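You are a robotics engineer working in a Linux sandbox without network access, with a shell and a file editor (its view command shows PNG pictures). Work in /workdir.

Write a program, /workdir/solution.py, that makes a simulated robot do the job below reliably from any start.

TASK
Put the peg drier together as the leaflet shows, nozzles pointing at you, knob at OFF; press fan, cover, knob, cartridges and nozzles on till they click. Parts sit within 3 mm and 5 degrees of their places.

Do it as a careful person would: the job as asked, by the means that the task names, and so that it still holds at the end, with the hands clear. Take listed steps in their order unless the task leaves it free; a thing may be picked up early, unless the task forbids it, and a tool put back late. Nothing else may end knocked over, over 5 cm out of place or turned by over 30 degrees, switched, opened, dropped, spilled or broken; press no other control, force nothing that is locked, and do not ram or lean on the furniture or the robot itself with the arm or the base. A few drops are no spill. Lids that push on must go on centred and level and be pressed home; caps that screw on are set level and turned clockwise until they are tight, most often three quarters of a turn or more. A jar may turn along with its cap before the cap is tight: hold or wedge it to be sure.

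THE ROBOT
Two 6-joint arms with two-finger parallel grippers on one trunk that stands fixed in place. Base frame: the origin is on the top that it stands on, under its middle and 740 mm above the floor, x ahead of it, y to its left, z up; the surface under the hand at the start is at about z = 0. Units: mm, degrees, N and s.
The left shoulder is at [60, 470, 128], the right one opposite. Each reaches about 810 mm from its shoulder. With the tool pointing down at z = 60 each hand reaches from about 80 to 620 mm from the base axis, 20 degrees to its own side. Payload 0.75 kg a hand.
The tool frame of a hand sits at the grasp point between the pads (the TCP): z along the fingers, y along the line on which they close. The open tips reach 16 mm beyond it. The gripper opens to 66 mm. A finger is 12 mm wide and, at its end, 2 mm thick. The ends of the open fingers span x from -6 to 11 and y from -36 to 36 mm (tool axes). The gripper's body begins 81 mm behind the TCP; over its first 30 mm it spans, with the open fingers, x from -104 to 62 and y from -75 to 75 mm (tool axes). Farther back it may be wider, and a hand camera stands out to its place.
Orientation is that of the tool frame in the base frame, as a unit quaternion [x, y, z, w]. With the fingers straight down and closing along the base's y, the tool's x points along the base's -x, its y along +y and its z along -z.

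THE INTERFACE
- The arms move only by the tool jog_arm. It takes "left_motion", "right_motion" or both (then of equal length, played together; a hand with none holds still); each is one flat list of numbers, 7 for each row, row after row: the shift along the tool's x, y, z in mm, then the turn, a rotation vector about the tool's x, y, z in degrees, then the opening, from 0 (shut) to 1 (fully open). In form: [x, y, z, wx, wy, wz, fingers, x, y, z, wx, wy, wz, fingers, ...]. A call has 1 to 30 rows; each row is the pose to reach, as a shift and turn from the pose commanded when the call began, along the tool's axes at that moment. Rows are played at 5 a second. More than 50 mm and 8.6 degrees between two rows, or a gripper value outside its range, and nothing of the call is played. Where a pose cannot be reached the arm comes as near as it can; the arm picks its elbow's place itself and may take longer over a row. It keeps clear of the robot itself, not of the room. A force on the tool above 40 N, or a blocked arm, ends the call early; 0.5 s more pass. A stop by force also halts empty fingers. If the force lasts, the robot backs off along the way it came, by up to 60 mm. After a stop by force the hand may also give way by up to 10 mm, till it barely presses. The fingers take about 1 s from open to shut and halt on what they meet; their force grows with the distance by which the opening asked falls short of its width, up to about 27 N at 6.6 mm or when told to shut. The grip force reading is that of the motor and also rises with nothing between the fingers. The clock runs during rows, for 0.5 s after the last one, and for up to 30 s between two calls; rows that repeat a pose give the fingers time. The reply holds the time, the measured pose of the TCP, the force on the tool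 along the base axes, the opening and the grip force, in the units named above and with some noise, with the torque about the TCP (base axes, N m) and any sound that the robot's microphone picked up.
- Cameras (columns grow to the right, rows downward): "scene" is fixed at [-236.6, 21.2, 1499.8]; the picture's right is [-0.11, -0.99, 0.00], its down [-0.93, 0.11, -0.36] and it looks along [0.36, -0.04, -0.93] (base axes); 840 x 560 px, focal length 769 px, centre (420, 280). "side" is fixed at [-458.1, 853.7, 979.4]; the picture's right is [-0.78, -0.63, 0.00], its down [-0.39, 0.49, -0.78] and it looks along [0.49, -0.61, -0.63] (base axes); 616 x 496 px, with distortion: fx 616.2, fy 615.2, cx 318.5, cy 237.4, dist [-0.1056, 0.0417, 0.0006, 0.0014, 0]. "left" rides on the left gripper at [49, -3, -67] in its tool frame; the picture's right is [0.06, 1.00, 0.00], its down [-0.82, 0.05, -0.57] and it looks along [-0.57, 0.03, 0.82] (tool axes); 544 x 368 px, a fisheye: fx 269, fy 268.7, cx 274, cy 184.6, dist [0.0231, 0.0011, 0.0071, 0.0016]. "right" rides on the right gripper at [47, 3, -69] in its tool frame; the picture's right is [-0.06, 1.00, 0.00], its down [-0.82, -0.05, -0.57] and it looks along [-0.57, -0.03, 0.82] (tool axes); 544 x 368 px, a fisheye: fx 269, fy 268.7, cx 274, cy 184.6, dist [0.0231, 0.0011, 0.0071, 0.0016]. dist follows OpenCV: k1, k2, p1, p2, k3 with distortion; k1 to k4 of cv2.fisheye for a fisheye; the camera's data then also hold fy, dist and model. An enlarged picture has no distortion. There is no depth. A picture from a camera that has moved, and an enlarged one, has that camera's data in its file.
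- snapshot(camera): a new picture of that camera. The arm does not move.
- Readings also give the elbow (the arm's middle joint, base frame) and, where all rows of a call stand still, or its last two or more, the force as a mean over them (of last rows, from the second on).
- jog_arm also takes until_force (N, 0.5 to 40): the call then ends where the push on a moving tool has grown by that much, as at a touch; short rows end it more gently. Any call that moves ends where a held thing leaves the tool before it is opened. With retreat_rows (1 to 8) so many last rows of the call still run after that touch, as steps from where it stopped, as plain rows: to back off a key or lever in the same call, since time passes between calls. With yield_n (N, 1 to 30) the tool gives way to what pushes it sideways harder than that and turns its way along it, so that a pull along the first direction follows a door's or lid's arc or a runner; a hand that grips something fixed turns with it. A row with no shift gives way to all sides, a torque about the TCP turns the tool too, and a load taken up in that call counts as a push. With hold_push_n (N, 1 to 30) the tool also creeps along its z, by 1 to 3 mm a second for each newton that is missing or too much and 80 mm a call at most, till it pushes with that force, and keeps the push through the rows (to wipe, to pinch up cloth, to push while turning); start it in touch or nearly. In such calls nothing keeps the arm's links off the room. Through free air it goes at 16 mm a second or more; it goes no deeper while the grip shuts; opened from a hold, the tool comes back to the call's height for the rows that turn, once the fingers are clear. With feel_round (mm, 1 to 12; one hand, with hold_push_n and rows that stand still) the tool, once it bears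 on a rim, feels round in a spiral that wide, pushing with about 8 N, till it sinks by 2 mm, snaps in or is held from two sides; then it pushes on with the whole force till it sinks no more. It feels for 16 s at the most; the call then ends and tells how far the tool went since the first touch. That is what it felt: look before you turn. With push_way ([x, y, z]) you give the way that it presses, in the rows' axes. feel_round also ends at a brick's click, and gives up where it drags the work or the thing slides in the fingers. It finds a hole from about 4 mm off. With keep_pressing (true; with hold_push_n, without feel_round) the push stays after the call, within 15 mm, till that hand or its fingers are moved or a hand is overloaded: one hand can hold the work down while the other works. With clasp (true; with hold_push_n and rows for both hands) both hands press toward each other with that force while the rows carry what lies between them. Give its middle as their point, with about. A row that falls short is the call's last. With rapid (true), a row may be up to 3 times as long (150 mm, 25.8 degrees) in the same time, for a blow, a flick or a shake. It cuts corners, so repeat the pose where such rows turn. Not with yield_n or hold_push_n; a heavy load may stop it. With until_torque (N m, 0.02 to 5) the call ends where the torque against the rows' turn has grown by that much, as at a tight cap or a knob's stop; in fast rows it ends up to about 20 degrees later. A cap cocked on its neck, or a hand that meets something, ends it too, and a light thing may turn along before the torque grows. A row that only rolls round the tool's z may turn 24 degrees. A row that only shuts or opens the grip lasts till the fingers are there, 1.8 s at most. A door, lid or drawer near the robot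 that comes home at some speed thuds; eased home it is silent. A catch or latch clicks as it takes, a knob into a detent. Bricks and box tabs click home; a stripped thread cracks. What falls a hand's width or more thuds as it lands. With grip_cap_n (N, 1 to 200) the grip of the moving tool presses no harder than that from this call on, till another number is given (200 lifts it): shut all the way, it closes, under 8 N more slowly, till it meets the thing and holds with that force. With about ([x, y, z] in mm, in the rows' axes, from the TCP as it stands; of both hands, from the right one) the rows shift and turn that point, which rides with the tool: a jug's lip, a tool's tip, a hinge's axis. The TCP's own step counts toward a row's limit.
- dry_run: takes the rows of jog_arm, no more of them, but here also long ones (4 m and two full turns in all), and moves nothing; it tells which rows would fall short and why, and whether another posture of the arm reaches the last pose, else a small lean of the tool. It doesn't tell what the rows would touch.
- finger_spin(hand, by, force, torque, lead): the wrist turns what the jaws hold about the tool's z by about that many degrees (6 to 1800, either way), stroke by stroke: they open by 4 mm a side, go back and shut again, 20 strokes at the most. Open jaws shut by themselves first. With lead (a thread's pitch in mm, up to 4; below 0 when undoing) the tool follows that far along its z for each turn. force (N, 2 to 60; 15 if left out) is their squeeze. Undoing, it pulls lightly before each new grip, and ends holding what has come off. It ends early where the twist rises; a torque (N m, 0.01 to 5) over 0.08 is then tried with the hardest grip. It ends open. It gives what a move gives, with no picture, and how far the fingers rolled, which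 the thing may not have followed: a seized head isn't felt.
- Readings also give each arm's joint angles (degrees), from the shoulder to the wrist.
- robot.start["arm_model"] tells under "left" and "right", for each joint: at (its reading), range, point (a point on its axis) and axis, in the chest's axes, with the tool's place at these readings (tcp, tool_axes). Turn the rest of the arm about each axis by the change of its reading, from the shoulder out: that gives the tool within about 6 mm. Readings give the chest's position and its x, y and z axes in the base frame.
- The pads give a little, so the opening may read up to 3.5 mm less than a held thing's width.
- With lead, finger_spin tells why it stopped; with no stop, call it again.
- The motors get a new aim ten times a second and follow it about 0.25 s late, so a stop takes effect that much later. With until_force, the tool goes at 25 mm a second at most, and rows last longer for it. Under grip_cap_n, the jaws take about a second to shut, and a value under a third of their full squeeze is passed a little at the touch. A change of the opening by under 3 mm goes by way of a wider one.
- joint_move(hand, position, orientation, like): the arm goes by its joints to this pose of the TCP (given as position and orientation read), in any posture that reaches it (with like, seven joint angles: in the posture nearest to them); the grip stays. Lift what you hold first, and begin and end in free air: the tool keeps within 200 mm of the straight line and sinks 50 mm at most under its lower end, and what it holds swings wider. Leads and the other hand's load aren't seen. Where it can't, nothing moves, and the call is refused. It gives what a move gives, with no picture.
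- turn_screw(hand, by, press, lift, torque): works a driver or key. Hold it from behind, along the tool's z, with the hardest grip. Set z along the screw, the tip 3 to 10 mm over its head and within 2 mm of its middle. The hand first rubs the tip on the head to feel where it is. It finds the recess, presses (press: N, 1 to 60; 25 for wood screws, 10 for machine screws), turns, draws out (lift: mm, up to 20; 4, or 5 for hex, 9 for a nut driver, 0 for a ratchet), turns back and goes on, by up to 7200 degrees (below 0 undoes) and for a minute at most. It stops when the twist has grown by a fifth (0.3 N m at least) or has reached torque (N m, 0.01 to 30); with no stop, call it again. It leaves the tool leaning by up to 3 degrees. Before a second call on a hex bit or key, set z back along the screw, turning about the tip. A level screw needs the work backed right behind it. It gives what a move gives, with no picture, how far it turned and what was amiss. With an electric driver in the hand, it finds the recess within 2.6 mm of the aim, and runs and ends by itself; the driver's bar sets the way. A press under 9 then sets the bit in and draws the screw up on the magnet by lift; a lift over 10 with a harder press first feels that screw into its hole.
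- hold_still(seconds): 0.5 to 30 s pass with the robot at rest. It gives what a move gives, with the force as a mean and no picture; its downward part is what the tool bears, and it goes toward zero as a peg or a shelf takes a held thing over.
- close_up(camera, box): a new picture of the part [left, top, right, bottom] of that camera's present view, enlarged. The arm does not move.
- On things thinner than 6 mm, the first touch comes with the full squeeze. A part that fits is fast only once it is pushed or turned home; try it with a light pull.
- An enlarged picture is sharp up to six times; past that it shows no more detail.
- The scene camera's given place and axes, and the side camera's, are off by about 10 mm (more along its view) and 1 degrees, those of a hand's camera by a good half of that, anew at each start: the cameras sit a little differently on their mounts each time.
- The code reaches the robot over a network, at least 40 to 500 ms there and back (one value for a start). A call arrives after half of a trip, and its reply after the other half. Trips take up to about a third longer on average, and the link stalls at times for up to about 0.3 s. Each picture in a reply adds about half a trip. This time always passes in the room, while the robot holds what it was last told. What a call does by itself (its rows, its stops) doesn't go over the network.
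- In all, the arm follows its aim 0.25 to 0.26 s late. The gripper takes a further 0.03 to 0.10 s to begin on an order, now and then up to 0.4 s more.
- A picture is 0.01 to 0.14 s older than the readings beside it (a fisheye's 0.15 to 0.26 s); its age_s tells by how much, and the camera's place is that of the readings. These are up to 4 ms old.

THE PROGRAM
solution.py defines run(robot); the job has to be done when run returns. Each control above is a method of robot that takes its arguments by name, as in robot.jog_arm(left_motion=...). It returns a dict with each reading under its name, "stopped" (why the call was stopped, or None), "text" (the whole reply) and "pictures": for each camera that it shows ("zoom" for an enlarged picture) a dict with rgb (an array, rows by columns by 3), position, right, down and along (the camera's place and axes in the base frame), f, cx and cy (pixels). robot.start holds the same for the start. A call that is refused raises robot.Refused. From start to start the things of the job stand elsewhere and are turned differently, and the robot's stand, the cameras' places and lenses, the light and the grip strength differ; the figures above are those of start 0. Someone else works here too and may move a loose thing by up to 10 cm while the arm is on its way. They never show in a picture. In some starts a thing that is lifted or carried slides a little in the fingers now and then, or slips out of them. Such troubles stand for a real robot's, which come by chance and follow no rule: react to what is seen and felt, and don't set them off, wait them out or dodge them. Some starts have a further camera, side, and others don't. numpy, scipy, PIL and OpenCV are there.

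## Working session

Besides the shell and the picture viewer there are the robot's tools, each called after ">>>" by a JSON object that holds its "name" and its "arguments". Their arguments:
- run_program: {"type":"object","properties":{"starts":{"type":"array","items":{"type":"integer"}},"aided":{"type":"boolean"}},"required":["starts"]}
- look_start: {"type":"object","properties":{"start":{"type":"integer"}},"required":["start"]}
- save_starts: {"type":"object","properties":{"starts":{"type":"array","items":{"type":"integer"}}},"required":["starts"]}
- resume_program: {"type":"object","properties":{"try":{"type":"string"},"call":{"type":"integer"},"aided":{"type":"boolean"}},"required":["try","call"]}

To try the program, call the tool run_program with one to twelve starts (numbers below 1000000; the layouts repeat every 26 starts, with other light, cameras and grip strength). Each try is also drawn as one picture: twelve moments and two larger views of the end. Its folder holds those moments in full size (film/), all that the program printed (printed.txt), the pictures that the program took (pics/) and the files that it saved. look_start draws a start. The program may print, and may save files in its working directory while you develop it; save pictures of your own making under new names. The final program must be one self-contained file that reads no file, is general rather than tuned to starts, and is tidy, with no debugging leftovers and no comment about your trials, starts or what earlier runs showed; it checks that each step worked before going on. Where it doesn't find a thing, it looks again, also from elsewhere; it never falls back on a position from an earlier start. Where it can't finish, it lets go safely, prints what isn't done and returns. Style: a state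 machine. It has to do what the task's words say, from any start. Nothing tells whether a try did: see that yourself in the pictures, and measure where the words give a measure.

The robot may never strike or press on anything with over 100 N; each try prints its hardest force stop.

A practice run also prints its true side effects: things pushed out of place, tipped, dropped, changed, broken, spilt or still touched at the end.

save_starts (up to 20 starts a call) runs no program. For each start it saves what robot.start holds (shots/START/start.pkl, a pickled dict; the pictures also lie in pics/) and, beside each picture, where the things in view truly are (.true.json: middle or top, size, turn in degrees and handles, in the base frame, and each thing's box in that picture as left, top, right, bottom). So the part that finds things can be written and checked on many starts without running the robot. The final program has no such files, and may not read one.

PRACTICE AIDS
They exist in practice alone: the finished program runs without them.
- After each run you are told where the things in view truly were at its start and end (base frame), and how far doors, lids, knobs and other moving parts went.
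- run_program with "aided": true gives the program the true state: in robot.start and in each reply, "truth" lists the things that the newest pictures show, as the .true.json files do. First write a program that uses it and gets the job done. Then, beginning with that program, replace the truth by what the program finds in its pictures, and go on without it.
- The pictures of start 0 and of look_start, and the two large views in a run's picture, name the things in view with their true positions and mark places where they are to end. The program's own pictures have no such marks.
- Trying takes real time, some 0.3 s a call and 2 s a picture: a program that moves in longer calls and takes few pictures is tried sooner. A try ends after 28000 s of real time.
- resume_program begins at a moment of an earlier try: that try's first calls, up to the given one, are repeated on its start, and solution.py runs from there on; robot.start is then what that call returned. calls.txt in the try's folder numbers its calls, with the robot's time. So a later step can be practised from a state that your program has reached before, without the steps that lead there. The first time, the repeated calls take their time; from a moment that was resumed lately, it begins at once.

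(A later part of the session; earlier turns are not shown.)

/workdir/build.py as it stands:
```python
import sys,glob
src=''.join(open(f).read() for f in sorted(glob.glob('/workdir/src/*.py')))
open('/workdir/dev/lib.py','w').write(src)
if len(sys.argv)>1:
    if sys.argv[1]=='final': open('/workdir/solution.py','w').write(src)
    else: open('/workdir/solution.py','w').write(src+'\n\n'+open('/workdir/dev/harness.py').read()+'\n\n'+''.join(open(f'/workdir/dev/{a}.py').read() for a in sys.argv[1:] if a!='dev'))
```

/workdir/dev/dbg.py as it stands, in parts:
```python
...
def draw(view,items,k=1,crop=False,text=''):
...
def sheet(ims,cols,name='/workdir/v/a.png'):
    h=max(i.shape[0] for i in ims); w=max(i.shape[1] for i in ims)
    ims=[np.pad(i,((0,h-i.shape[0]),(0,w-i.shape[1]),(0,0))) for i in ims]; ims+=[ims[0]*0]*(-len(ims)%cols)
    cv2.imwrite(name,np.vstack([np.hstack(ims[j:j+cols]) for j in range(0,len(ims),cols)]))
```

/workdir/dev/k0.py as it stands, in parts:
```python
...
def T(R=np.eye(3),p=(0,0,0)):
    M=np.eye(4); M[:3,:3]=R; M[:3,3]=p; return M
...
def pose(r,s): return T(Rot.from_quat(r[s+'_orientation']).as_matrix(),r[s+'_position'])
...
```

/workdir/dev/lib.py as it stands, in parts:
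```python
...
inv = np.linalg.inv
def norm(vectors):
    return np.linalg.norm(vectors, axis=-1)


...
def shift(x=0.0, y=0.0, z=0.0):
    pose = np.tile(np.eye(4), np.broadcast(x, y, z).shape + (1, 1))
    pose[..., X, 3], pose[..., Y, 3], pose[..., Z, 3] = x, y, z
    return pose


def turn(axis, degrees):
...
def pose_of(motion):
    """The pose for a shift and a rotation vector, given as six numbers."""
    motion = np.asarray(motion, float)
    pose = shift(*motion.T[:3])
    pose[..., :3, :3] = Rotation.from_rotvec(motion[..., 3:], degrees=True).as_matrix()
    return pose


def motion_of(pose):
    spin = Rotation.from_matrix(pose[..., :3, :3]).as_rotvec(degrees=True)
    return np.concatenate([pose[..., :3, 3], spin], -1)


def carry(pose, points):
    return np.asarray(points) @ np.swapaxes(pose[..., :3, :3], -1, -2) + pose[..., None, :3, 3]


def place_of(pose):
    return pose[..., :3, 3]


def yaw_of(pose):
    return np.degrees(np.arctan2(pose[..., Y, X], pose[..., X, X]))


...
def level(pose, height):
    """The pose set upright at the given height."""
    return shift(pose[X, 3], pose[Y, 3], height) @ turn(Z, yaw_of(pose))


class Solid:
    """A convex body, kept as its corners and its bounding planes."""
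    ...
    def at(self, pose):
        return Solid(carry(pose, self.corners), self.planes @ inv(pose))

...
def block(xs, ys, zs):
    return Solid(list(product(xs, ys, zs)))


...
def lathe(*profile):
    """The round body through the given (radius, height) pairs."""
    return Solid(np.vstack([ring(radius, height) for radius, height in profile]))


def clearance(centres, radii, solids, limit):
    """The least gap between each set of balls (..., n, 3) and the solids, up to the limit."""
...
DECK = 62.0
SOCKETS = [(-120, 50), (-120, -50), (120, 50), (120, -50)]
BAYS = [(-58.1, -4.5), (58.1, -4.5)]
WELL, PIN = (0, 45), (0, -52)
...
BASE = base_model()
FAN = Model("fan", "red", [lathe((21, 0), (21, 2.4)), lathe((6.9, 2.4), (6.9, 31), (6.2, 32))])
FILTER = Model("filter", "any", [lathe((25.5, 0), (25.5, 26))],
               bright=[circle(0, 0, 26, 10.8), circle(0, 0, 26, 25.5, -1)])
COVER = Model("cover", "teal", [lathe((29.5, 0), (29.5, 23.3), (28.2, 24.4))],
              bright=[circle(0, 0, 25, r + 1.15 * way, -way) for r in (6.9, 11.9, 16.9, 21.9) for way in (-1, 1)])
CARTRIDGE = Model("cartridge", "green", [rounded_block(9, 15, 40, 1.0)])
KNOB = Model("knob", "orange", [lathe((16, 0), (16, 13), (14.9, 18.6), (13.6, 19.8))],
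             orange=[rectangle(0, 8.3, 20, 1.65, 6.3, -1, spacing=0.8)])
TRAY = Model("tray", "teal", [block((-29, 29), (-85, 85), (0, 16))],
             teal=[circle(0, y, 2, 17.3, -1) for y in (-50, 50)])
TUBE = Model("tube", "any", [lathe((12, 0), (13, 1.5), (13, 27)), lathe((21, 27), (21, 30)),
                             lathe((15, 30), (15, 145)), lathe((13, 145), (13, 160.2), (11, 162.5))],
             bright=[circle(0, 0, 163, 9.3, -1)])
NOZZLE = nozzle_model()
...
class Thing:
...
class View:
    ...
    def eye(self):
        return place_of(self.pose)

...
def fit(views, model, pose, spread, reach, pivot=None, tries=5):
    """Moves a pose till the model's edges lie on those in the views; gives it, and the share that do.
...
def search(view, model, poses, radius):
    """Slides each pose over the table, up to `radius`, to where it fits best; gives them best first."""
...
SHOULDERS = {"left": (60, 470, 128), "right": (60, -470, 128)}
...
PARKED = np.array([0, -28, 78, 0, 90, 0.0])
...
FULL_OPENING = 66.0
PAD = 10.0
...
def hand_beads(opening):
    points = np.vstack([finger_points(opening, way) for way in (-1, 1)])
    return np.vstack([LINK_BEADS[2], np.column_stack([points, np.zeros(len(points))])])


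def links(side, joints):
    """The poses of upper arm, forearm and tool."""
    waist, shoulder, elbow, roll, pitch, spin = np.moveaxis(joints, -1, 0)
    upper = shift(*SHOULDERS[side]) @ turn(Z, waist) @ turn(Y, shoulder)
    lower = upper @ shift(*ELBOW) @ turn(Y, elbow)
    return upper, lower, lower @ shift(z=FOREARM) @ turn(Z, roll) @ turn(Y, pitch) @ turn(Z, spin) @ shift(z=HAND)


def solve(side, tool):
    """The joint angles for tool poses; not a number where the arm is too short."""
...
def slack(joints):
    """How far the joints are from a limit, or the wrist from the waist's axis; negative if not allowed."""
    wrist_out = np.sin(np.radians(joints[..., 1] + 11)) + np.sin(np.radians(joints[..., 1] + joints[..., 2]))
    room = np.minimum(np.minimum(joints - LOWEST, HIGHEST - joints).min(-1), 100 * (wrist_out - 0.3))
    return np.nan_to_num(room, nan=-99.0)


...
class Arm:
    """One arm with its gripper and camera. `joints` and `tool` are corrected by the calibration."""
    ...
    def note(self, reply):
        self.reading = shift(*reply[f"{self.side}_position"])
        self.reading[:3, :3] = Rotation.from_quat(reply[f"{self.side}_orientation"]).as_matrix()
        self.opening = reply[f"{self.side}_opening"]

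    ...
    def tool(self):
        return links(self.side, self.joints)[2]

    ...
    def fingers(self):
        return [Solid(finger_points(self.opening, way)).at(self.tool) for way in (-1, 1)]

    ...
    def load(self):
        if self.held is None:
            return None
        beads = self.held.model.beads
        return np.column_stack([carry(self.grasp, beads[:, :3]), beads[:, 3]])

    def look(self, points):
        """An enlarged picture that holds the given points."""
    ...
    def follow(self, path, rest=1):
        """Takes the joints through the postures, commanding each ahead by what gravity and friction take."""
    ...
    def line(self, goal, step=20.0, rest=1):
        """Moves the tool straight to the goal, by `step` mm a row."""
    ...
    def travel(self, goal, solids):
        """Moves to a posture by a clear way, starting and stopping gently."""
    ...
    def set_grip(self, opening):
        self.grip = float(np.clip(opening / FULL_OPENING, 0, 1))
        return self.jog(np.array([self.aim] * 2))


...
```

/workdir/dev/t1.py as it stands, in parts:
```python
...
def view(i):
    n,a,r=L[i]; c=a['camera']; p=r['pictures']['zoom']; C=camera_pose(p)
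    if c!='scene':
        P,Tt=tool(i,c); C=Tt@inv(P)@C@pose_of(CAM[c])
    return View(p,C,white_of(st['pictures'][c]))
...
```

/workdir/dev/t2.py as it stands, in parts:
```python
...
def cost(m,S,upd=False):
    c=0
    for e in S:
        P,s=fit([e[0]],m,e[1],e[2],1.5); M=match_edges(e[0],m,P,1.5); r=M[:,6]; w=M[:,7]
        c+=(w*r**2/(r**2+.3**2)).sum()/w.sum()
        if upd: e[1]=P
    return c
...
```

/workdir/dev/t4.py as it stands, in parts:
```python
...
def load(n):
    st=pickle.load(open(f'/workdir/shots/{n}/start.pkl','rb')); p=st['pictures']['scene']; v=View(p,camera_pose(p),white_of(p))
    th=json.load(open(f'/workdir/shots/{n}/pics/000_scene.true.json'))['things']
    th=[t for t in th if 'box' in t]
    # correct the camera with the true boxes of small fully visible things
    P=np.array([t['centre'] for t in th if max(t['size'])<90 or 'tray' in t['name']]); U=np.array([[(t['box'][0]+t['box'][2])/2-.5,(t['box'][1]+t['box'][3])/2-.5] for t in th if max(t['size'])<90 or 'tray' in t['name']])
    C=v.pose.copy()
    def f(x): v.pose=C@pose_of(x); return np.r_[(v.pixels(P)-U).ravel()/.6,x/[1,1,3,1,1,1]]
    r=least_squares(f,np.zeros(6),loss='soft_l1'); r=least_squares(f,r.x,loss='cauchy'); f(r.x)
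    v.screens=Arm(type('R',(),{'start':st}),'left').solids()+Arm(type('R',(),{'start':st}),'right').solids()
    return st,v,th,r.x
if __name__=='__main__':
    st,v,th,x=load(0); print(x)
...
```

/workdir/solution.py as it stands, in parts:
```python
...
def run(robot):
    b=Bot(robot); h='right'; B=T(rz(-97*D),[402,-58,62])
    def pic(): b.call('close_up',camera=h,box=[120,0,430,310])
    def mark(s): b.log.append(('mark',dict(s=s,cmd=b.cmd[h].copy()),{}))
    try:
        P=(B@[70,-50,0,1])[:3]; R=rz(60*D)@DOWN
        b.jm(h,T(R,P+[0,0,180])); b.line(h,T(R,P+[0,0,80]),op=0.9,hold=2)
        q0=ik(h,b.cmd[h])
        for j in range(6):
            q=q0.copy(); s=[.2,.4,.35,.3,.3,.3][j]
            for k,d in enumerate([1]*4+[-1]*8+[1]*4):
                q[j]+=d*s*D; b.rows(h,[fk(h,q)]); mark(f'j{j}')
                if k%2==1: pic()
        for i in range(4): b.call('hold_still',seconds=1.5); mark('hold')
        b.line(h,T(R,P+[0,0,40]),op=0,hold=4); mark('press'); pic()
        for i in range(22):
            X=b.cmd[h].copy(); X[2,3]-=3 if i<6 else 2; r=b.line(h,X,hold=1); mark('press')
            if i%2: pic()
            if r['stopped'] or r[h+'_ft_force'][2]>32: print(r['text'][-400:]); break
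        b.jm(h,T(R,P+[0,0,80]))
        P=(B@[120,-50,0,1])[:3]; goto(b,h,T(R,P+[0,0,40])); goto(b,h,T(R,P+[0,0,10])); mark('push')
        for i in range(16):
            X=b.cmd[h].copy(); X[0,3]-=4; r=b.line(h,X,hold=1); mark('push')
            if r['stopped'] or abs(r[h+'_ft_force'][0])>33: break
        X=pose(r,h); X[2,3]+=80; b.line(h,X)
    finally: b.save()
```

View /workdir/v/a.png

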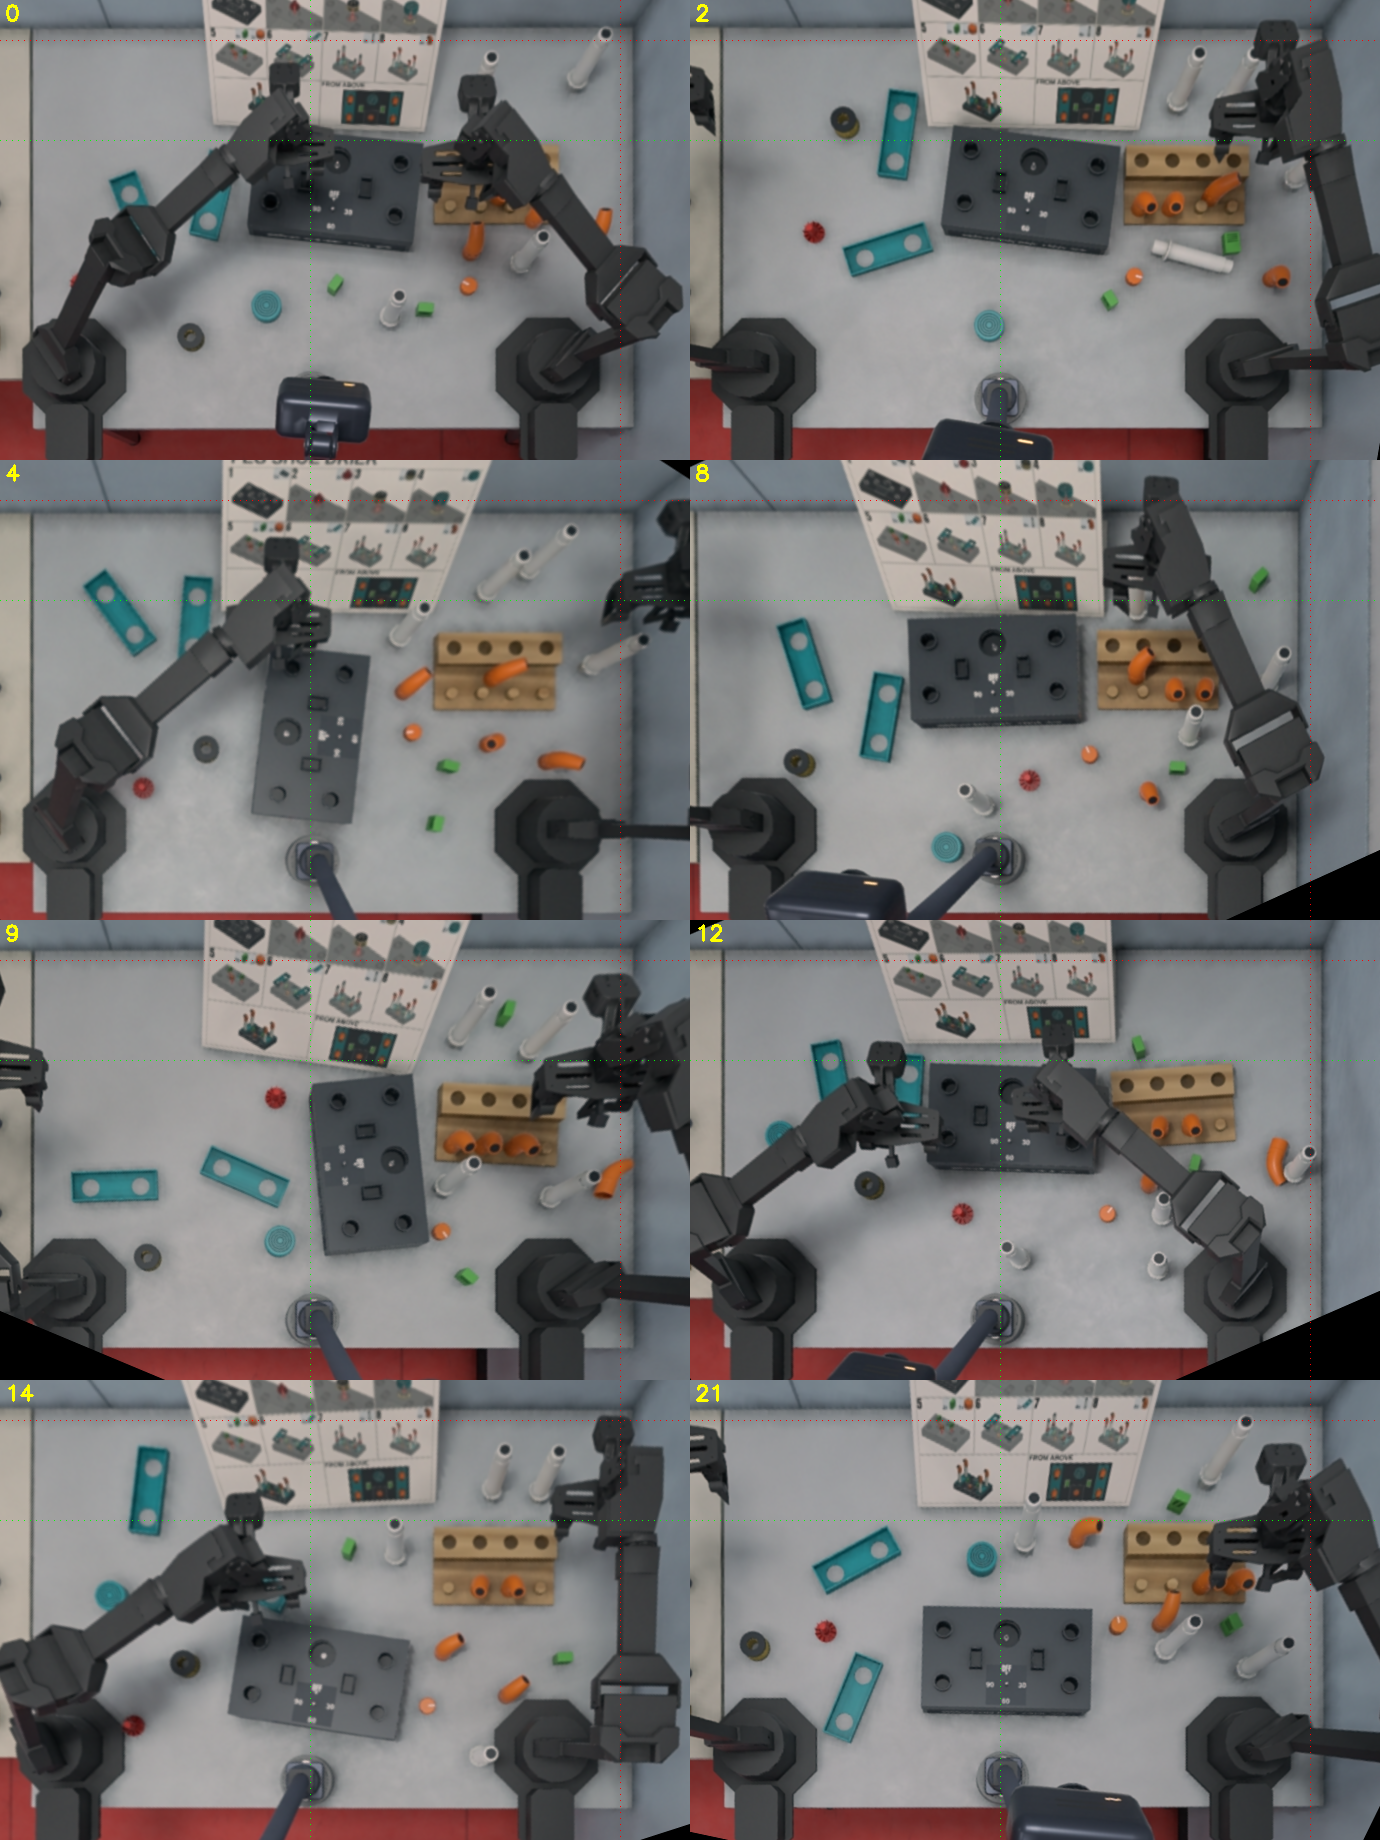

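```bash
cd /workdir
cat > src/e_plan.py <<'E'


# ---------------------------------------------------------------- seats and grasps

HEADINGS = np.arange(0, 360, 15.0)


@dataclass
class Hold:
    """The ways to grip one kind of part: heights of the pads on its axis, leans of the hand, widths."""
    model: Model
    heights: tuple
    leans: tuple
    widths: dict
    period: float = 15.0
    best_lean: float = 0.0

    def __post_init__(self):
        height, lean = np.array(list(product(self.heights, self.leans))).T[..., None]
        self.grasps = shift(z=height) @ turn(Z, HEADINGS) @ turn(Y, 180 + lean) @ shift(z=-PAD)
        self.width = np.array([self.widths.get(heading % 180, self.widths.get("any", np.nan)) for heading in HEADINGS])
        self.opening = np.minimum(np.nan_to_num(self.width) + 16, FULL_OPENING)
        self.back = max(60, self.model.height - min(self.heights) + 30)
        rank = np.repeat(np.arange(len(self.heights)), len(self.leans))[:, None]
        self.cost = ((lean - self.best_lean) / 30) ** 2 + rank + np.where(np.isnan(self.width), np.inf, 0)
        for column, opening in enumerate(self.opening):
            beads = np.vstack([hand_beads(opening), [48, 0, -68, 30]])
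            way_in = self.grasps[:, column, None] @ shift(z=np.array([0, -15, -30, -50]))
            gaps = clearance(carry(way_in, beads[:, :3]), beads[:, 3], self.model.solids, 10).min(1)
            self.cost[gaps < 2.5, column] = np.inf


LOW_LEANS = (-35, -25, -12, 0, 12, 25, 35)
ALL_LEANS = (-60, -48) + LOW_LEANS + (48,)
HOLDS = {hold.model: hold for hold in (
    Hold(FAN, (23,), LOW_LEANS, {"any": 14}),
    Hold(FILTER, (18,), LOW_LEANS, {"any": 51}),
    Hold(COVER, (16,), LOW_LEANS, {"any": 59}),
    Hold(CARTRIDGE, (28,), ALL_LEANS, {90: 18, 0: 30}, period=180),
    Hold(KNOB, (10,), LOW_LEANS, {"any": 32}, period=360),
    Hold(TRAY, (10,), LOW_LEANS, {90: 58}, period=180),
    Hold(TUBE, (120, 85), ALL_LEANS, {"any": 30}, best_lean=-10),
    Hold(NOZZLE, (25,), ALL_LEANS, {"any": 34}, period=360, best_lean=-10),
)}


@dataclass(eq=False)
class Seat:
    """A part's place on the base; `entry` is how far above it the part first meets something."""
    model: Model
    place: tuple
    entry: float
    clicks: bool
    thing: Thing = None


def drier_seats():
    """The seats in the leaflet's order, grouped into steps within which the order is free."""
    return [[Seat(FAN, (*WELL, -22), 22, True)],
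            [Seat(FILTER, (*WELL, -7), 17, False)],
            [Seat(COVER, (*WELL, 0), 19, True)],
            [Seat(CARTRIDGE, (*bay, 0), 14, True) for bay in BAYS],
            [Seat(KNOB, (*PIN, 0), 10, True)],
            [Seat(TRAY, (x, 0, 0), 7, False) for x in (-120, 120)],
            [Seat(TUBE, (*socket, -20), 27, False) for socket in SOCKETS],
            [Seat(NOZZLE, (*socket, 125), 18, True) for socket in SOCKETS]]


def strain(joints):
    """A cost for postures near a joint's limit or at full stretch."""
    return np.where(slack(joints) > 0, 4 / (slack(joints).clip(0) + 2) + (joints[..., 2] < 35), np.inf)


def grasp_costs(arm, hold, pose, solids, lift):
    """For each grasp of a part at this pose, how awkward it is to reach, leave and lift from there."""
    tools = pose @ hold.grasps
    stations = [tools, tools @ shift(z=-25), tools @ shift(z=-hold.back), shift(z=lift) @ tools]
    joints = solve(arm.side, np.stack(stations, 2))
    costs = hold.cost + strain(joints).max(2)
    costs[np.ptp(joints, axis=2).max(-1) > 60] = np.inf
    for opening in np.unique(hold.opening):
        open_to = np.isfinite(costs) & (hold.opening == opening)
        if open_to.any():
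            gaps = arm.gaps(joints[open_to], solids, opening, limit=16).min(1)
            costs[open_to] += np.where(gaps > 1, 16 / gaps.clip(1) - 1, np.inf)
    return costs


def over_turns(costs, hold):
    """The least cost of each grasp over the turns that leave a part looking the same, and that turn."""
    turns = np.arange(0, 360, hold.period)
    options = np.array([np.roll(costs, -round(angle / 15), axis=1) for angle in turns])
    return options.min(0), turns[options.argmin(0)]


def viewpoints(arm, target, distance, solids, room=25):
    """Clear postures from which the hand's camera sees the target, above the fingers, at that distance."""
    lean, heading, spin = np.array([(0, 0, spin) for spin in range(0, 360, 30)]
                                   + list(product((16, 32, 45), range(0, 360, 45), range(0, 360, 30)))).T
    sights = shift(*target) @ turn(Z, heading) @ turn(Y, 180 + lean) @ turn(Z, spin) @ shift(z=-distance)
    joints = solve(arm.side, sights @ inv(arm.camera @ turn(X, 12)))
    good = slack(joints) > 5
    if good.any():
        good[good] = arm.gaps(joints[good], solids, load=arm.load()) > room
    return joints[good], lean[good]
E
cat > dev/harness.py <<'E'
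# ===== development harness (not part of the final program)
import sys as _sys, pickle as _pk, time as _time, os as _os, traceback as _tb
_sys.path.insert(0,'/workdir/dev')
np.set_printoptions(linewidth=200,suppress=True,precision=1)
class Logged:
    def __init__(s,robot): s._r=robot; s.start=robot.start; s.Refused=robot.Refused; s.n=0; s.last=robot.start; s.truth=robot.start.get('truth'); s.f=open('texts.txt','w')
    def __getattr__(s,name):
        def call(**k):
            r=getattr(s._r,name)(**k); s.n+=1
            if 'left_position' in r: s.last=r
            if r.get('truth'): s.truth=r['truth']
            s.f.write(f"#{s.n} {name} {({a:(b if not a.endswith('_motion') else (len(b)//7,b[-7:])) for a,b in k.items()})}\n"+extra(r)+'\n'); s.f.flush()
            return r
        return call
def extra(r): return ' | '.join(l for l in r['text'].split('\n') if not l.startswith(('left_','right_','chest','left joints','right joints','truth')))
def shot(view,items,name):
    import dbg
    _os.makedirs('fits',exist_ok=True)
    cv2.imwrite(f'fits/{name}.jpg',dbg.draw(view,items,text=name))
    _pk.dump(dict(rgb=(view.rgb*100).astype('f2'),f=view.f,centre=view.centre,pose=view.pose,screens=[(s.corners,s.planes) for s in view.screens],items=[(m.name,p) for m,p in items]),open(f'fits/{name}.pkl','wb'))
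NAMES={'peg drier base':BASE,'air filter':FILTER,'drip tray':TRAY,'riser tube':TUBE,'fan wheel':FAN,'filter cover':COVER,'timer knob':KNOB,'scent cartridge':CARTRIDGE,'air nozzle':NOZZLE}
def from_truth(truth):
    out=[]
    for t in truth:
        m=NAMES.get(t['name'])
        if m is BASE: out.append(Thing(m,shift(*t['centre'][:2],DECK)@turn(Z,t['yaw'])))
        elif m and t['tilt']<10: out.append(Thing(m,shift(*t['centre'])@turn(Z,t['yaw'])@shift(*-m.middle)))
    return out
E
cat > dev/x1.py <<'E'
ROOM=[block((-300,900),(-900,1500),(-50,0)),block((700,900),(-900,1500),(0,1200)),block((-300,900),(-900,-605),(0,1200)),
      Solid([(x,y,z) for x,z in ((520,0),(720,0),(720,275),(670,275)) for y in (-250,200)]),block((350,510),(-490,-240),(0,8)),block((450,510),(-490,-240),(0,32)),
      lathe((28,0),(28,620)),lathe((55,0),(55,30)),block((-90,60),(-105,105),(590,760))]+[s.at(shift(60,y)) for y in (470,-470) for s in (lathe((105,0),(105,22)),lathe((72,0),(72,110)))]
class X1:
    def __init__(s,robot):
        s.r=robot; s.arms={h:Arm(robot,h) for h in SHOULDERS}; th=from_truth(robot.truth)
        s.base=[t for t in th if t.model is BASE][0]; s.loose=[t for t in th if t.model is not BASE]; s.placed=[]; s.k=0
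    def solids(s,arm,without=None):
        return ROOM+[x for t in s.loose+s.placed+[s.base] if t is not without for x in t.solids()]+[x for a in s.arms.values() if a is not arm for x in a.solids()]
    def shot(s,v,items,name): s.k+=1; shot(v,items,f'{s.k:03d}_{name}')
    def adjust(s,sights):
        start=s.base.pose; arms=list(s.arms.values())
        def misfits(x):
            base=start@pose_of([*x[:3],0,0,x[3]]); out=[]
            for arm,own in zip(arms,x[4:].reshape(2,12)):
                mine=[e for e in sights if e[0] is arm]
                if mine:
                    cams=links(arm.side,np.array([e[1] for e in mine])+own[:6])[2]@arm.bracket@pose_of(own[6:])
                    out.append(motion_of(inv(base)@cams@np.array([e[2] for e in mine])))
            return np.vstack(out)
        prior=np.r_[30,30,1,5,[2,2,2,2,2,2,5,5,7,.6,.6,.6]*2]
        x=least_squares(lambda x:np.r_[(misfits(x)/[.35,.35,.35,.1,.1,.1]).ravel(),x/prior],np.zeros(28),loss='soft_l1',x_scale=prior).x
        for arm,own in zip(arms,x[4:].reshape(2,12)): arm.offsets,arm.mount=own[:6],pose_of(own[6:])
        s.base.pose=level(start@pose_of([*x[:3],0,0,x[3]]),DECK); return misfits(x),x
    def calibrate(s):
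        sights=[]
        for arm in s.arms.values(): arm.travel(PARKED,s.solids(arm))
        for arm in s.arms.values():
            opts=np.vstack([viewpoints(arm,place_of(s.base.pose),d,s.solids(arm),29)[0] for d in (260,320)]); opts=opts[(slack(opts)>12)&(np.abs(opts[:,3])<70)]
            W=np.array([2,2,1,1,1.5,.5]); chosen=[np.median(opts,0)]
            for i in range(7): chosen.append(opts[norm((opts[:,None]-np.array(chosen))*W).min(1).argmax()])
            for q in sorted(chosen[1:],key=lambda q:q[5]):
                arm.travel(q,s.solids(arm)); v=arm.look(carry(s.base.pose,BASE.corners)); first=sum(e[0] is arm for e in sights)<2
                v.screens+=[x for t in s.loose for x in t.solids()]
                g=search(v,BASE,s.base.pose@turn(Z,np.arange(-8,9,2.)),60 if first else 30)[0]
                P,a=fit([v],BASE,g,[20,20,20,5,5,5],10); s.shot(v,[(BASE,P)],'cal')
                if a>.4: sights.append((arm,arm.joints-arm.offsets,inv(v.pose)@P)); e,x=s.adjust(sights)
                print(arm.side,arm.joints,round(a,2),e[-1])
            arm.travel(PARKED,s.solids(arm))
        np.set_printoptions(precision=2); print('rms',e.std(0),'\n',x[4:16],'\n',x[16:],place_of(s.base.pose),yaw_of(s.base.pose),x[2]); np.set_printoptions(precision=1)
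    def settle(s,arm,goal,tol=.5,n=4,tag=''):
        log=[]
        for i in range(n):
            arm.line(goal,10); e=place_of(arm.tool)-place_of(goal); log.append(e)
            if norm(e[:2])<tol and abs(e[2])<2: break
        if tag: print('  settle',tag,*log)
    def pick(s,seat):
        hold=HOLDS[seat.model]; goal=s.base.pose@shift(*seat.place); best=(np.inf,)
        for arm in s.arms.values():
            cp,turns=over_turns(grasp_costs(arm,hold,goal,[x for x in s.solids(arm)],seat.entry+30),hold)
            for t in s.loose:
                if t.model is seat.model:
                    c=grasp_costs(arm,hold,t.pose,s.solids(arm,t),40)+cp; i=np.unravel_index(c.argmin(),c.shape)
                    if c[i]<best[0]: best=(c[i],arm,t,i,turns[i])
        if np.isinf(best[0]): print('no plan',seat.model.name); return
        c,arm,t,i,ang=best; G=hold.grasps[i]; print('==',seat.model.name,arm.side,round(c,1),i,ang,place_of(t.pose),'call',s.r.n)
        for a in s.arms.values():
            if a is not arm and np.abs(a.joints-PARKED).max()>5: a.travel(PARKED,s.solids(a))
        arm.grip=hold.opening[i[1]]/66
        arm.travel(solve(arm.side,t.pose@G@shift(z=-hold.back)),s.solids(arm))
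        v=arm.look(t.middle+(t.model.radius*.8+10)*np.vstack([np.eye(3),-np.eye(3)]))
        g=search(v,t.model,[t.pose],10)[0]; P,a=fit([v],t.model,g,[8,8,1,.3,.3,8 if hold.period>15 else .1],3); s.shot(v,[(t.model,P)],'pre'); print('  seen',place_of(P)-place_of(t.pose),round(a,2)); t.pose=P
        arm.line(P@G@shift(z=-20)); s.settle(arm,P@G,1.0,3,'pick')
        arm.set_grip(0); arm.held,arm.grasp=t,inv(arm.tool)@t.pose; s.loose.remove(t); print('  width',arm.opening,place_of(arm.grasp))
        arm.line(shift(z=45)@arm.tool,12); return arm,ang
    def aim(s,arm,seat,ang,tube=None):
        t=arm.held; goal=lambda:s.base.pose@shift(*seat.place)@turn(Z,ang)
        arm.travel(solve(arm.side,shift(z=seat.entry+28)@goal()@inv(arm.grasp)),s.solids(arm))
        for h in (28,8):
            if h<28: s.settle(arm,shift(z=seat.entry+h)@goal()@inv(arm.grasp),.7,2)
            t.pose=arm.tool@arm.grasp; v=arm.look(carry(t.pose,t.model.corners)*1.15-.15*t.middle)
            P,a=fit([v],t.model,arm.tool@arm.grasp,[3,2,3,2,6,3],4,arm.tool@shift(z=PAD)); s.shot(v,[(t.model,P)],'held')
            print('  held',motion_of(inv(arm.tool@arm.grasp)@P),round(a,2),place_of(inv(arm.tool)@P)); arm.grasp=inv(arm.tool)@P; t.pose=P
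            v=arm.look(carry(arm.tool@arm.camera,[(-80,-80,100),(80,80,100)])); v.screens+=t.solids()+[x for p in s.placed for x in p.solids()]
            P,a=fit([v],BASE,s.base.pose,[4,4,1.5,.3,.3,1],5); s.shot(v,[(BASE,P)],'base'); print('  base',motion_of(inv(s.base.pose)@P),round(a,2)); s.base.pose=level(P,P[2,3])
            if tube:
                Q=s.base.pose@shift(*seat.place[:2],-20); v.screens=arm.fingers()+t.solids()
                P,a=fit([v],TUBE,Q,[.5,.5,1,1,1,.1],3,Q); s.shot(v,[(TUBE,P)],'tube'); print('  tube',motion_of(inv(Q)@P),round(a,2))
        return goal()
    def state(s,arm,goal,r,tag):
        m=motion_of(inv(goal)@arm.tool@arm.grasp); print('  ',tag,'part',m,'F',np.array(r[arm.side+'_ft_force']),'open',arm.opening,'|',extra(r))
    def check(s,arm,t,goal):
        v=arm.look(carry(goal,t.model.corners)*1.3-.3*carry(goal,[t.model.middle])[0]); P,a=fit([v],t.model,goal,[2,2,8,2,2,5],5); s.shot(v,[(t.model,P)],'after'); print('  after',motion_of(inv(goal)@P),round(a,2),'world z',P[2,3].round(1))
        print('  truth',[(e['centre'],e['yaw'],e['tilt']) for e in s.r.truth if NAMES.get(e['name']) is t.model and norm(np.array(e['centre'])[:2]-place_of(goal)[:2])<30]); t.pose=P
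    def insert(s,seat):
        got=s.pick(seat)
        if not got: return
        arm,ang=got; t=arm.held; goal=s.aim(arm,seat,ang,seat.model is NOZZLE); T=lambda h:shift(z=h)@goal@inv(arm.grasp)
        s.settle(arm,T(seat.entry+3),.4,5,'entry'); print('  call',s.r.n)
        for h in np.arange(seat.entry-2,-21,-5):
            try: arm.line(T(h),2.5)
            except Setback as e: print(e); break
            finally: arm.bias=arm.bias if h==seat.entry-2 else bias
            bias=arm.bias.copy(); s.state(arm,goal,s.r.last,f'cmd {h}')
        arm.follow([arm.joints]); s.state(arm,goal,s.r.last,'relaxed')
        hold=HOLDS[t.model]; arm.set_grip(arm.opening+14); arm.held=None; arm.line(arm.tool@shift(z=-hold.back),12); s.check(arm,t,goal); s.placed.append(t)
def run(robot):
    x=X1(Logged(robot)); x.calibrate()
    for step in drier_seats():
        for seat in step[:2]:
            x.insert(seat); _pk.dump(dict(n=x.r.n,base=x.base.pose,cal={h:(a.offsets,a.mount,a.bracket,a.aim) for h,a in x.arms.items()}),open(f'state{x.r.n}.pkl','wb'))
E
python build.py x1; cat > dev/fake.py <<'E'
"""a crude stand-in robot to shake out errors before a real try (kinematics only, blank pictures)"""
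import sys,pickle,json,os,numpy as np
sys.path.insert(0,'/workdir'); import solution as S
from scipy.spatial.transform import Rotation
class R:
    class Refused(Exception): pass
    def __init__(s,n):
        s.start=pickle.load(open(f'/workdir/shots/{n}/start.pkl','rb')); s.start['truth']=json.load(open(f'/workdir/shots/{n}/pics/000_scene.true.json'))['things']
        s.a={h:S.Arm(s,h) for h in S.SHOULDERS}; s.p={h:s.a[h].reading for h in s.a}; s.o={h:66 for h in s.a}; s.t=0
    def rep(s):
        r=dict(stopped=None,text='',time_s=s.t)
        for h in s.p: r.update({h+'_position':list(s.p[h][:3,3]),h+'_orientation':list(Rotation.from_matrix(s.p[h][:3,:3]).as_quat()),h+'_opening':s.o[h],h+'_ft_force':[0,0,0]})
        return r
    def jog_arm(s,**k):
        for h in s.p:
            if h+'_motion' in k:
                m=np.array(k[h+'_motion']).reshape(-1,7); P=S.pose_of(np.vstack([np.zeros(6),m[:,:6]])); d=S.motion_of(S.inv(P[:-1])@P[1:])
                assert len(m)<=30 and S.norm(d[:,:3]).max()<50 and S.norm(d[:,3:]).max()<8.6,d
                s.p[h]=s.p[h]@P[-1]; s.o[h]=max(20,m[-1,6]*66); s.t+=.5+.2*len(m)
        return s.rep()
    def close_up(s,camera,box):
        C=s.p[camera]@s.a[camera].bracket
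        return dict(text='',pictures=dict(zoom=dict(rgb=np.full((544,544,3),100,'u1'),f=400,cx=272,cy=272,position=C[:3,3],right=C[:3,0],down=C[:3,1],along=C[:3,2])))
if __name__=='__main__':
    os.makedirs('/tmp/fake',exist_ok=True); os.chdir('/tmp/fake')
    S.fit=lambda v,m,p,*a,**k:(p,1.0); S.search=lambda v,m,ps,r:[ps[len(ps)//2]]; S.shot=lambda *a:None
    r=R(int(sys.argv[1])); S.run(r); print('sim time',r.t)
E
export OMP_NUM_THREADS=1; time python dev/fake.py 21 | grep -E "==|no plan|rms|sim time|Error"
```

```text
rms [0. 0. 0. 0. 0. 0.] 
no plan fan
== filter left 2.9 (np.int64(3), np.int64(0)) 0.0 [263. 487.   0.] call 36
== cover left 2.2 (np.int64(4), np.int64(2)) 120.0 [434.   38.    0.8] call 67
no plan cartridge
== cartridge right 3.9 (np.int64(7), np.int64(12)) 180 [ 542. -347.    0.] call 100
== knob right 6.1 (np.int64(3), np.int64(5)) 0 [ 303.  -231.     0.1] call 133
== tray left 8.3 (np.int64(5), np.int64(18)) 180 [162. 294.   0.] call 163
no plan tray
== tube left 1.6 (np.int64(2), np.int64(4)) 285.0 [461.  -45.    0.8] call 192
== tube right 0.7 (np.int64(3), np.int64(17)) 270.0 [ 590.  -406.     0.8] call 226
== nozzle right 5.7 (np.int64(1), np.int64(12)) 0 [ 309.4 -317.     0.4] call 261
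no plan nozzle
sim time 392.79999999999933
real	0m4.838s
user	0m4.396s
sys	0m0.263s
```

```bash
cd /workdir; python - <<'E'
s=open('dev/x1.py').read()
s=s.replace("over_turns(grasp_costs(arm,hold,goal,[x for x in s.solids(arm)],seat.entry+30),hold)","over_turns(grasp_costs(arm,hold,shift(z=14*(seat.model is FAN))@goal,[x for x in s.solids(arm)],seat.entry+30),hold)")
s=s.replace("def run(robot):\n    x=X1","def run(robot):\n    x=X1").replace("for seat in step[:2]:\n            x.insert(seat);","for seat in step[2:] or step:\n            x.insert(seat);")
open('dev/x1.py','w').write(s)
E
python build.py x1; export OMP_NUM_THREADS=1; for n in 21 14; do python dev/fake.py $n | grep -E "==|no plan|sim time|Error"; done
```

```text
== fan left 1.1 (np.int64(3), np.int64(0)) 0.0 [296. 350.   0.] call 36
== filter left 2.9 (np.int64(3), np.int64(0)) 0.0 [263. 487.   0.] call 67
== cover left 2.2 (np.int64(4), np.int64(2)) 120.0 [434.   38.    0.8] call 101
no plan cartridge
== cartridge right 3.9 (np.int64(7), np.int64(12)) 180 [ 542. -347.    0.] call 134
== knob right 6.1 (np.int64(3), np.int64(5)) 0 [ 303.  -231.     0.1] call 167
== tray left 8.3 (np.int64(5), np.int64(18)) 180 [162. 294.   0.] call 197
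no plan tray
== tube right 0.2 (np.int64(4), np.int64(19)) 225.0 [ 250.  -319.     0.8] call 226
== tube right 0.2 (np.int64(4), np.int64(21)) 210.0 [ 590.  -406.     0.8] call 259
== nozzle right 0.6 (np.int64(4), np.int64(7)) 0 [ 379.5 -394.7    8.4] call 293
== nozzle right 0.7 (np.int64(4), np.int64(6)) 0 [ 477.6 -151.6    0.4] call 325
sim time 455.09999999999906
== fan left 2.6 (np.int64(4), np.int64(9)) 30.0 [108. 350.   0.] call 36
== filter left 2.8 (np.int64(3), np.int64(1)) 0.0 [229. 244.   0.] call 69
== cover left 1.8 (np.int64(3), np.int64(5)) 300.0 [361.  388.    0.8] call 101
== cartridge left 5.7 (np.int64(2), np.int64(6)) 180 [454. -79.   0.] call 133
== cartridge right 1.4 (np.int64(5), np.int64(18)) 0 [ 240. -499.    0.] call 163
== knob right 6.2 (np.int64(3), np.int64(7)) 0 [ 148.  -234.     0.1] call 196
no plan tray
== tray right 28.2 (np.int64(1), np.int64(6)) 180 [394. 122.   0.] call 227
== tube right 0.2 (np.int64(4), np.int64(3)) 120.0 [ 442.  -170.     0.8] call 255
== tube right 0.2 (np.int64(4), np.int64(12)) 15.0 [ 567.  -452.     0.8] call 289
== nozzle right 0.9 (np.int64(4), np.int64(7)) 0 [ 255.4 -265.1    0.4] call 323
== nozzle right 2.4 (np.int64(3), np.int64(7)) 0 [ 379.5 -394.7    8.4] call 355
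sim time 487.1999999999994
```

>>> {"name": "run_program", "arguments": {"starts": [21,14], "aided": true}}

```text
start 21: the program ran to its end; ended at 430 s after 277 calls; force stops 2, the hardest at 43 N; side effects: none; picture: runs/009_start21/film.png
truly, at the start (base frame, mm): peg drier base middle [223.0, -6.0, 38.0], turned -91.0 degrees; air filter middle [263.0, 487.0, 13.0], turned 103.0 degrees; drip tray middle [435.0, 287.0, 8.0], turned 28.0 degrees; drip tray middle [162.0, 294.0, 8.0], turned 67.0 degrees; riser tube middle [461.0, -45.0, 82.0], turned -107.0 degrees; riser tube middle [590.0, -406.0, 82.0], turned 83.0 degrees; riser tube middle [250.0, -319.0, 82.0], turned -170.0 degrees; riser tube middle [213.0, -477.0, 82.0], turned 145.0 degrees; fan wheel middle [296.0, 350.0, 16.0], turned -100.0 degrees; filter cover middle [434.0, 38.0, 13.0], turned 65.0 degrees; timer knob middle [303.0, -231.0, 10.0], turned -77.0 degrees; scent cartridge middle [542.0, -347.0, 20.0], turned -25.0 degrees; scent cartridge middle [300.0, -450.0, 20.0], turned -65.0 degrees; air nozzle middle [473.0, -160.0, 43.0], turned -29.0 degrees; air nozzle middle [319.0, -317.0, 43.0], turned 90.0 degrees; air nozzle middle [370.0, -396.0, 51.0], turned -82.0 degrees
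truly, at the end (base frame, mm): peg drier base middle [223.0, -6.0, 38.0], turned -91.0 degrees; air filter middle [268.0, -7.0, 68.0], turned -91.0 degrees; drip tray middle [226.0, 107.0, 75.0], turned -91.0 degrees; drip tray middle [162.0, 294.0, 8.0], turned 67.0 degrees; riser tube middle [461.0, -45.0, 82.0], turned -107.0 degrees; riser tube middle [60.0, 20.0, 18.0], turned 14.0 degrees; riser tube middle [271.0, -127.0, 124.0], turned 132.0 degrees; riser tube middle [213.0, -477.0, 82.0], turned 145.0 degrees; fan wheel middle [268.0, -7.0, 58.0], turned -93.0 degrees; filter cover middle [452.0, 26.0, 13.0], turned 64.0 degrees; timer knob middle [303.0, -231.0, 10.0], turned -77.0 degrees; scent cartridge middle [542.0, -347.0, 20.0], turned -25.0 degrees; air nozzle middle [261.0, -128.0, 230.0], turned -85.0 degrees; air nozzle middle [142.0, -77.0, 80.0], turned 71.0 degrees; air nozzle middle [370.0, -396.0, 51.0], turned -82.0 degrees; air nozzle middle [370.0, -453.0, 51.0], turned -100.0 degrees
ar: 2, the hardest at 43 N
   cmd -9 part [-2.7  1.1  1.1  1.   1.3  0.3] F [ 0.6  4.  18.5] open 32.2 | time_s: 381.1 | stops so far: 2, the hardest at 43 N
   cmd -14 part [-2.6  2.   0.9  1.4  1.9  0.2] F [-0.6  0.3 22.1] open 32.2 | time_s: 383.2 | stops so far: 2, the hardest at 43 N
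   cmd -19 part [-3.7  3.5  0.7  1.9  2.4  0.1] F [-1.2 -0.6 28.4] open 32.2 | time_s: 385.6 | stops so far: 2, the hardest at 43 N
   relaxed part [-3.6  3.7  1.1  2.1  2.4  0.1] F [-1.8 -2.1  5.3] open 32.2 | time_s: 386.6 | stops so far: 2, the hardest at 43 N
  after [ 0.2 -0.6  5.8  1.2  0.1  4.4] 0.9 world z 190.9
  truth [([261.0, -128.0, 230.0], -85.0, 0)]
== nozzle right 0.6 (np.int64(5), np.int64(16)) 0 [ 309.4 -317.     0.4] call 246
  seen [-5.9 -8.6  0.1] 0.87
  settle pick [-0.5  0.8 -0.7]
  width 32.2 [-0.7 -0.2 33.9]
  held [-0.1 -0.6 -1.1 -0.9 -1.5 -1.2] 0.86 [-1.3 -0.  35. ]
  base [-1.2  0.3  0.1 -0.  -0.  -0. ] 0.89
  tube [-1.  -0.3  0.1  0.6 -2.   0. ] 0.36
  held [ 0.  -0.   0.1 -0.8  0.4  0.3] 0.85 [-1.3 -0.  34.9]
  base [ 0.   0.2  0.1  0.   0.  -0. ] 0.87
  tube [-1.  -0.4  0.2  0.8 -1.9 -0. ] 0.36
  settle entry [ 1.4 -0.6  0.4] [-1.   0.4 -0.5] [ 0.4 -0.6  0.2] [-0.2  0.9  0.4] [ 0.5  0.3 -0.8]
  call 265
   cmd 16 part [ 0.4 -0.7 16.8 -0.2  0.2  0.1] F [1.4 8.6 3.5] open 32.2 | time_s: 416.7 | stops so far: 2, the hardest at 43 N
   cmd 11 part [ 0.4  1.1 10.1  0.2  0.2 -0. ] F [0.4 1.2 4.9] open 32.2 | time_s: 418.1 | stops so far: 2, the hardest at 43 N
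   cmd 6 part [-0.3 -0.2  5.5 -0.   0.4 -0.2] F [ 0.  -0.6  4.2] open 32.2 | time_s: 419.2 | stops so far: 2, the hardest at 43 N
   cmd 1 part [-0.5  1.1  0.4  0.3  0.3  0.1] F [-0.1  0.4  4.7] open 32.1 | time_s: 420.4 | stops so far: 2, the hardest at 43 N
   cmd -4 part [-0.5 -0.5 -4.7 -0.   0.3  0.1] F [-0.1  0.3  3.2] open 32.1 | time_s: 421.6 | stops so far: 2, the hardest at 43 N
   cmd -9 part [ -0.6   1.  -10.9   0.3  -0.    0.2] F [-1.  -1.8  1.2] open 32.1 | time_s: 422.7 | stops so far: 2, the hardest at 43 N
   cmd -14 part [ -0.3  -1.1 -14.   -0.1  -0.1   0.1] F [ 3.4 10.5  3.7] open 32.1 | time_s: 423.9 | stops so far: 2, the hardest at 43 N
   cmd -19 part [  0.1  -0.5 -18.   -0.1  -0.1  -0.2] F [1.7 9.4 2.9] open 32.1 | time_s: 425.3 | stops so far: 2, the hardest at 43 N
   relaxed part [  0.1  -0.5 -18.1  -0.2   0.1  -0.2] F [2.3 7.3 0.7] open 32.1 | time_s: 426.2 | stops so far: 2, the hardest at 43 N
  after [-9.3  0.8 -4.9 -0.4  6.1 15.5] 0.27 world z 180.4
  truth []

start 14: the program crashed; ended at 194 s after 85 calls; force stops 0; side effects: pd filter is still touched; picture: runs/009_start14/film.png
truly, at the start (base frame, mm): peg drier base middle [196.0, -26.0, 38.0], turned -99.0 degrees; air filter middle [229.0, 244.0, 13.0], turned -6.0 degrees; drip tray middle [394.0, 122.0, 8.0], turned -27.0 degrees; drip tray middle [574.0, 320.0, 8.0], turned 84.0 degrees; riser tube middle [570.0, -359.0, 82.0], turned 0.0 degrees; riser tube middle [49.0, -336.0, 82.0], turned 108.0 degrees; riser tube middle [567.0, -452.0, 82.0], turned -172.0 degrees; riser tube middle [442.0, -170.0, 82.0], turned -14.0 degrees; fan wheel middle [108.0, 350.0, 16.0], turned -178.0 degrees; filter cover middle [361.0, 388.0, 13.0], turned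 -129.0 degrees; timer knob middle [148.0, -234.0, 10.0], turned -178.0 degrees; scent cartridge middle [454.0, -79.0, 20.0], turned -114.0 degrees; scent cartridge middle [240.0, -499.0, 20.0], turned -178.0 degrees; air nozzle middle [259.0, -274.0, 43.0], turned 22.0 degrees; air nozzle middle [370.0, -332.0, 51.0], turned -105.0 degrees; air nozzle middle [370.0, -396.0, 51.0], turned -82.0 degrees
truly, at the end (base frame, mm): peg drier base middle [196.0, -26.0, 38.0], turned -99.0 degrees; air filter middle [245.0, -40.0, 111.0], turned -97.0 degrees; drip tray middle [394.0, 122.0, 8.0], turned -27.0 degrees; drip tray middle [574.0, 320.0, 8.0], turned 84.0 degrees; riser tube middle [570.0, -359.0, 82.0], turned 0.0 degrees; riser tube middle [49.0, -336.0, 82.0], turned 108.0 degrees; riser tube middle [567.0, -452.0, 82.0], turned -172.0 degrees; riser tube middle [442.0, -170.0, 82.0], turned -14.0 degrees; fan wheel middle [246.0, -55.0, 78.0], turned -67.0 degrees; filter cover middle [361.0, 388.0, 13.0], turned -129.0 degrees; timer knob middle [148.0, -234.0, 10.0], turned -178.0 degrees; scent cartridge middle [454.0, -79.0, 20.0], turned -114.0 degrees; scent cartridge middle [240.0, -499.0, 20.0], turned -178.0 degrees; air nozzle middle [259.0, -274.0, 43.0], turned 22.0 degrees; air nozzle middle [370.0, -332.0, 51.0], turned -105.0 degrees; air nozzle middle [370.0, -396.0, 51.0], turned -82.0 degrees
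 [ 2.3 -4.8 14.4]
  call 56
   cmd 20 part [ 7.9 -1.2 39.4 -0.3 -1.8 -0.1] F [ 1.3 -2.6  3.7] open 12.6 | time_s: 134.5
   cmd 15 part [ 6.8 -1.2 32.3 -0.3 -1.7 -0.1] F [-0.3 -1.2  4. ] open 12.6 | time_s: 137.7
   cmd 10 part [ 7.4 -1.  28.  -0.3 -1.8 -0.1] F [ 0.1 -1.5  4.8] open 12.6 | time_s: 140.7
   cmd 5 part [ 8.  -0.9 24.2 -0.2 -2.  -0. ] F [ 1.5 -2.7  6.4] open 12.6 | time_s: 143.8
   cmd 0 part [10.1 -0.4 23.3 -0.3 -2.4 -0.1] F [ 2.5 -6.4  9.4] open 12.6 | time_s: 147.0
   cmd -5 part [11.3 -0.4 22.8 -0.3 -3.2  0.1] F [ 4.5 -8.9 15.8] open 12.6 | time_s: 150.4
   cmd -10 part [12.4 -0.7 22.8 -0.4 -3.5  0.1] F [ 3.7 -7.8 16.2] open 12.6 | time_s: 154.2
   cmd -15 part [14.2 -0.6 22.6 -0.4 -4.   0. ] F [-0.9  2.6 17.1] open 12.6 | time_s: 158.5
   cmd -20 part [16.1 -0.4 22.4 -0.5 -4.9  0.1] F [-2.8  4.5 20.4] open 12.6 | time_s: 163.1
   relaxed part [19.8 -1.  31.4 -0.5 -5.4 -0. ] F [-1.3  2.9 -2.4] open 12.6 | time_s: 164.3
  after [-2.1 -1.5  4.3 -0.5  0.6  0.5] 0.14 world z 45.9
  truth [([246.0, -55.0, 78.0], -67.0, 0)]
== filter left 2.8 (np.int64(3), np.int64(1)) 0.0 [229. 244.   0.] call 69
  seen [ 5.8 -2.1  0.8] 0.98
  settle pick [ 2.6 -2.8  8.3] [ 0.8 -2.3  5.6] [ 1.6 -1.2  5. ]
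  width 48.2 [ 1.7  1.2 33. ]
  held [ 2.6 -1.9 -1.2  1.1 -3.2 -0.2] 0.89 [-0.4 -1.3 34.2]
  base [ 1.8 -1.  -2.  -0.   0.3 -0. ] 1.0
  held [ 0.1  0.1 -0.1  0.1 -0.  -2.1] 0.88 [-0.5 -1.3 34.2]
  base [ 0.7 -0.  -0.4  0.1  0.2 -0. ] 1.0
Traceback (most recent call last):
  File "solution.py", line 941, in run
    x.insert(seat); _pk.dump(dict(n=x.r.n,base=x.base.pose,cal={h:(a.offsets,a.mount,a.bracket,a.aim) for h,a in x.arms.items()}),open(f'state{x.r.n}.pkl','wb'))
    ~~~~~~~~^^^^^^
  File "solution.py", line 929, in insert
    s.settle(arm,T(seat.entry+3),.4,5,'entry'); print('  call',s.r.n)
    ~~~~~~~~^^^^^^^^^^^^^^^^^^^^^^^^^^^^^^^^^^
  File "solution.py", line 884, in settle
    arm.line(goal,10); e=place_of(arm.tool)-place_of(goal); log.append(e)
    ~~~~~~~~^^^^^^^^^
  File "solution.py", line 649, in line
    self.follow(path, rest)
    ~~~~~~~~~~~^^^^^^^^^^^^
  File "solution.py", line 638, in follow
    raise Setback(f"the {self.side} arm did not get where it was sent")
<run_path>.Setback: the left arm did not get where it was sent
```

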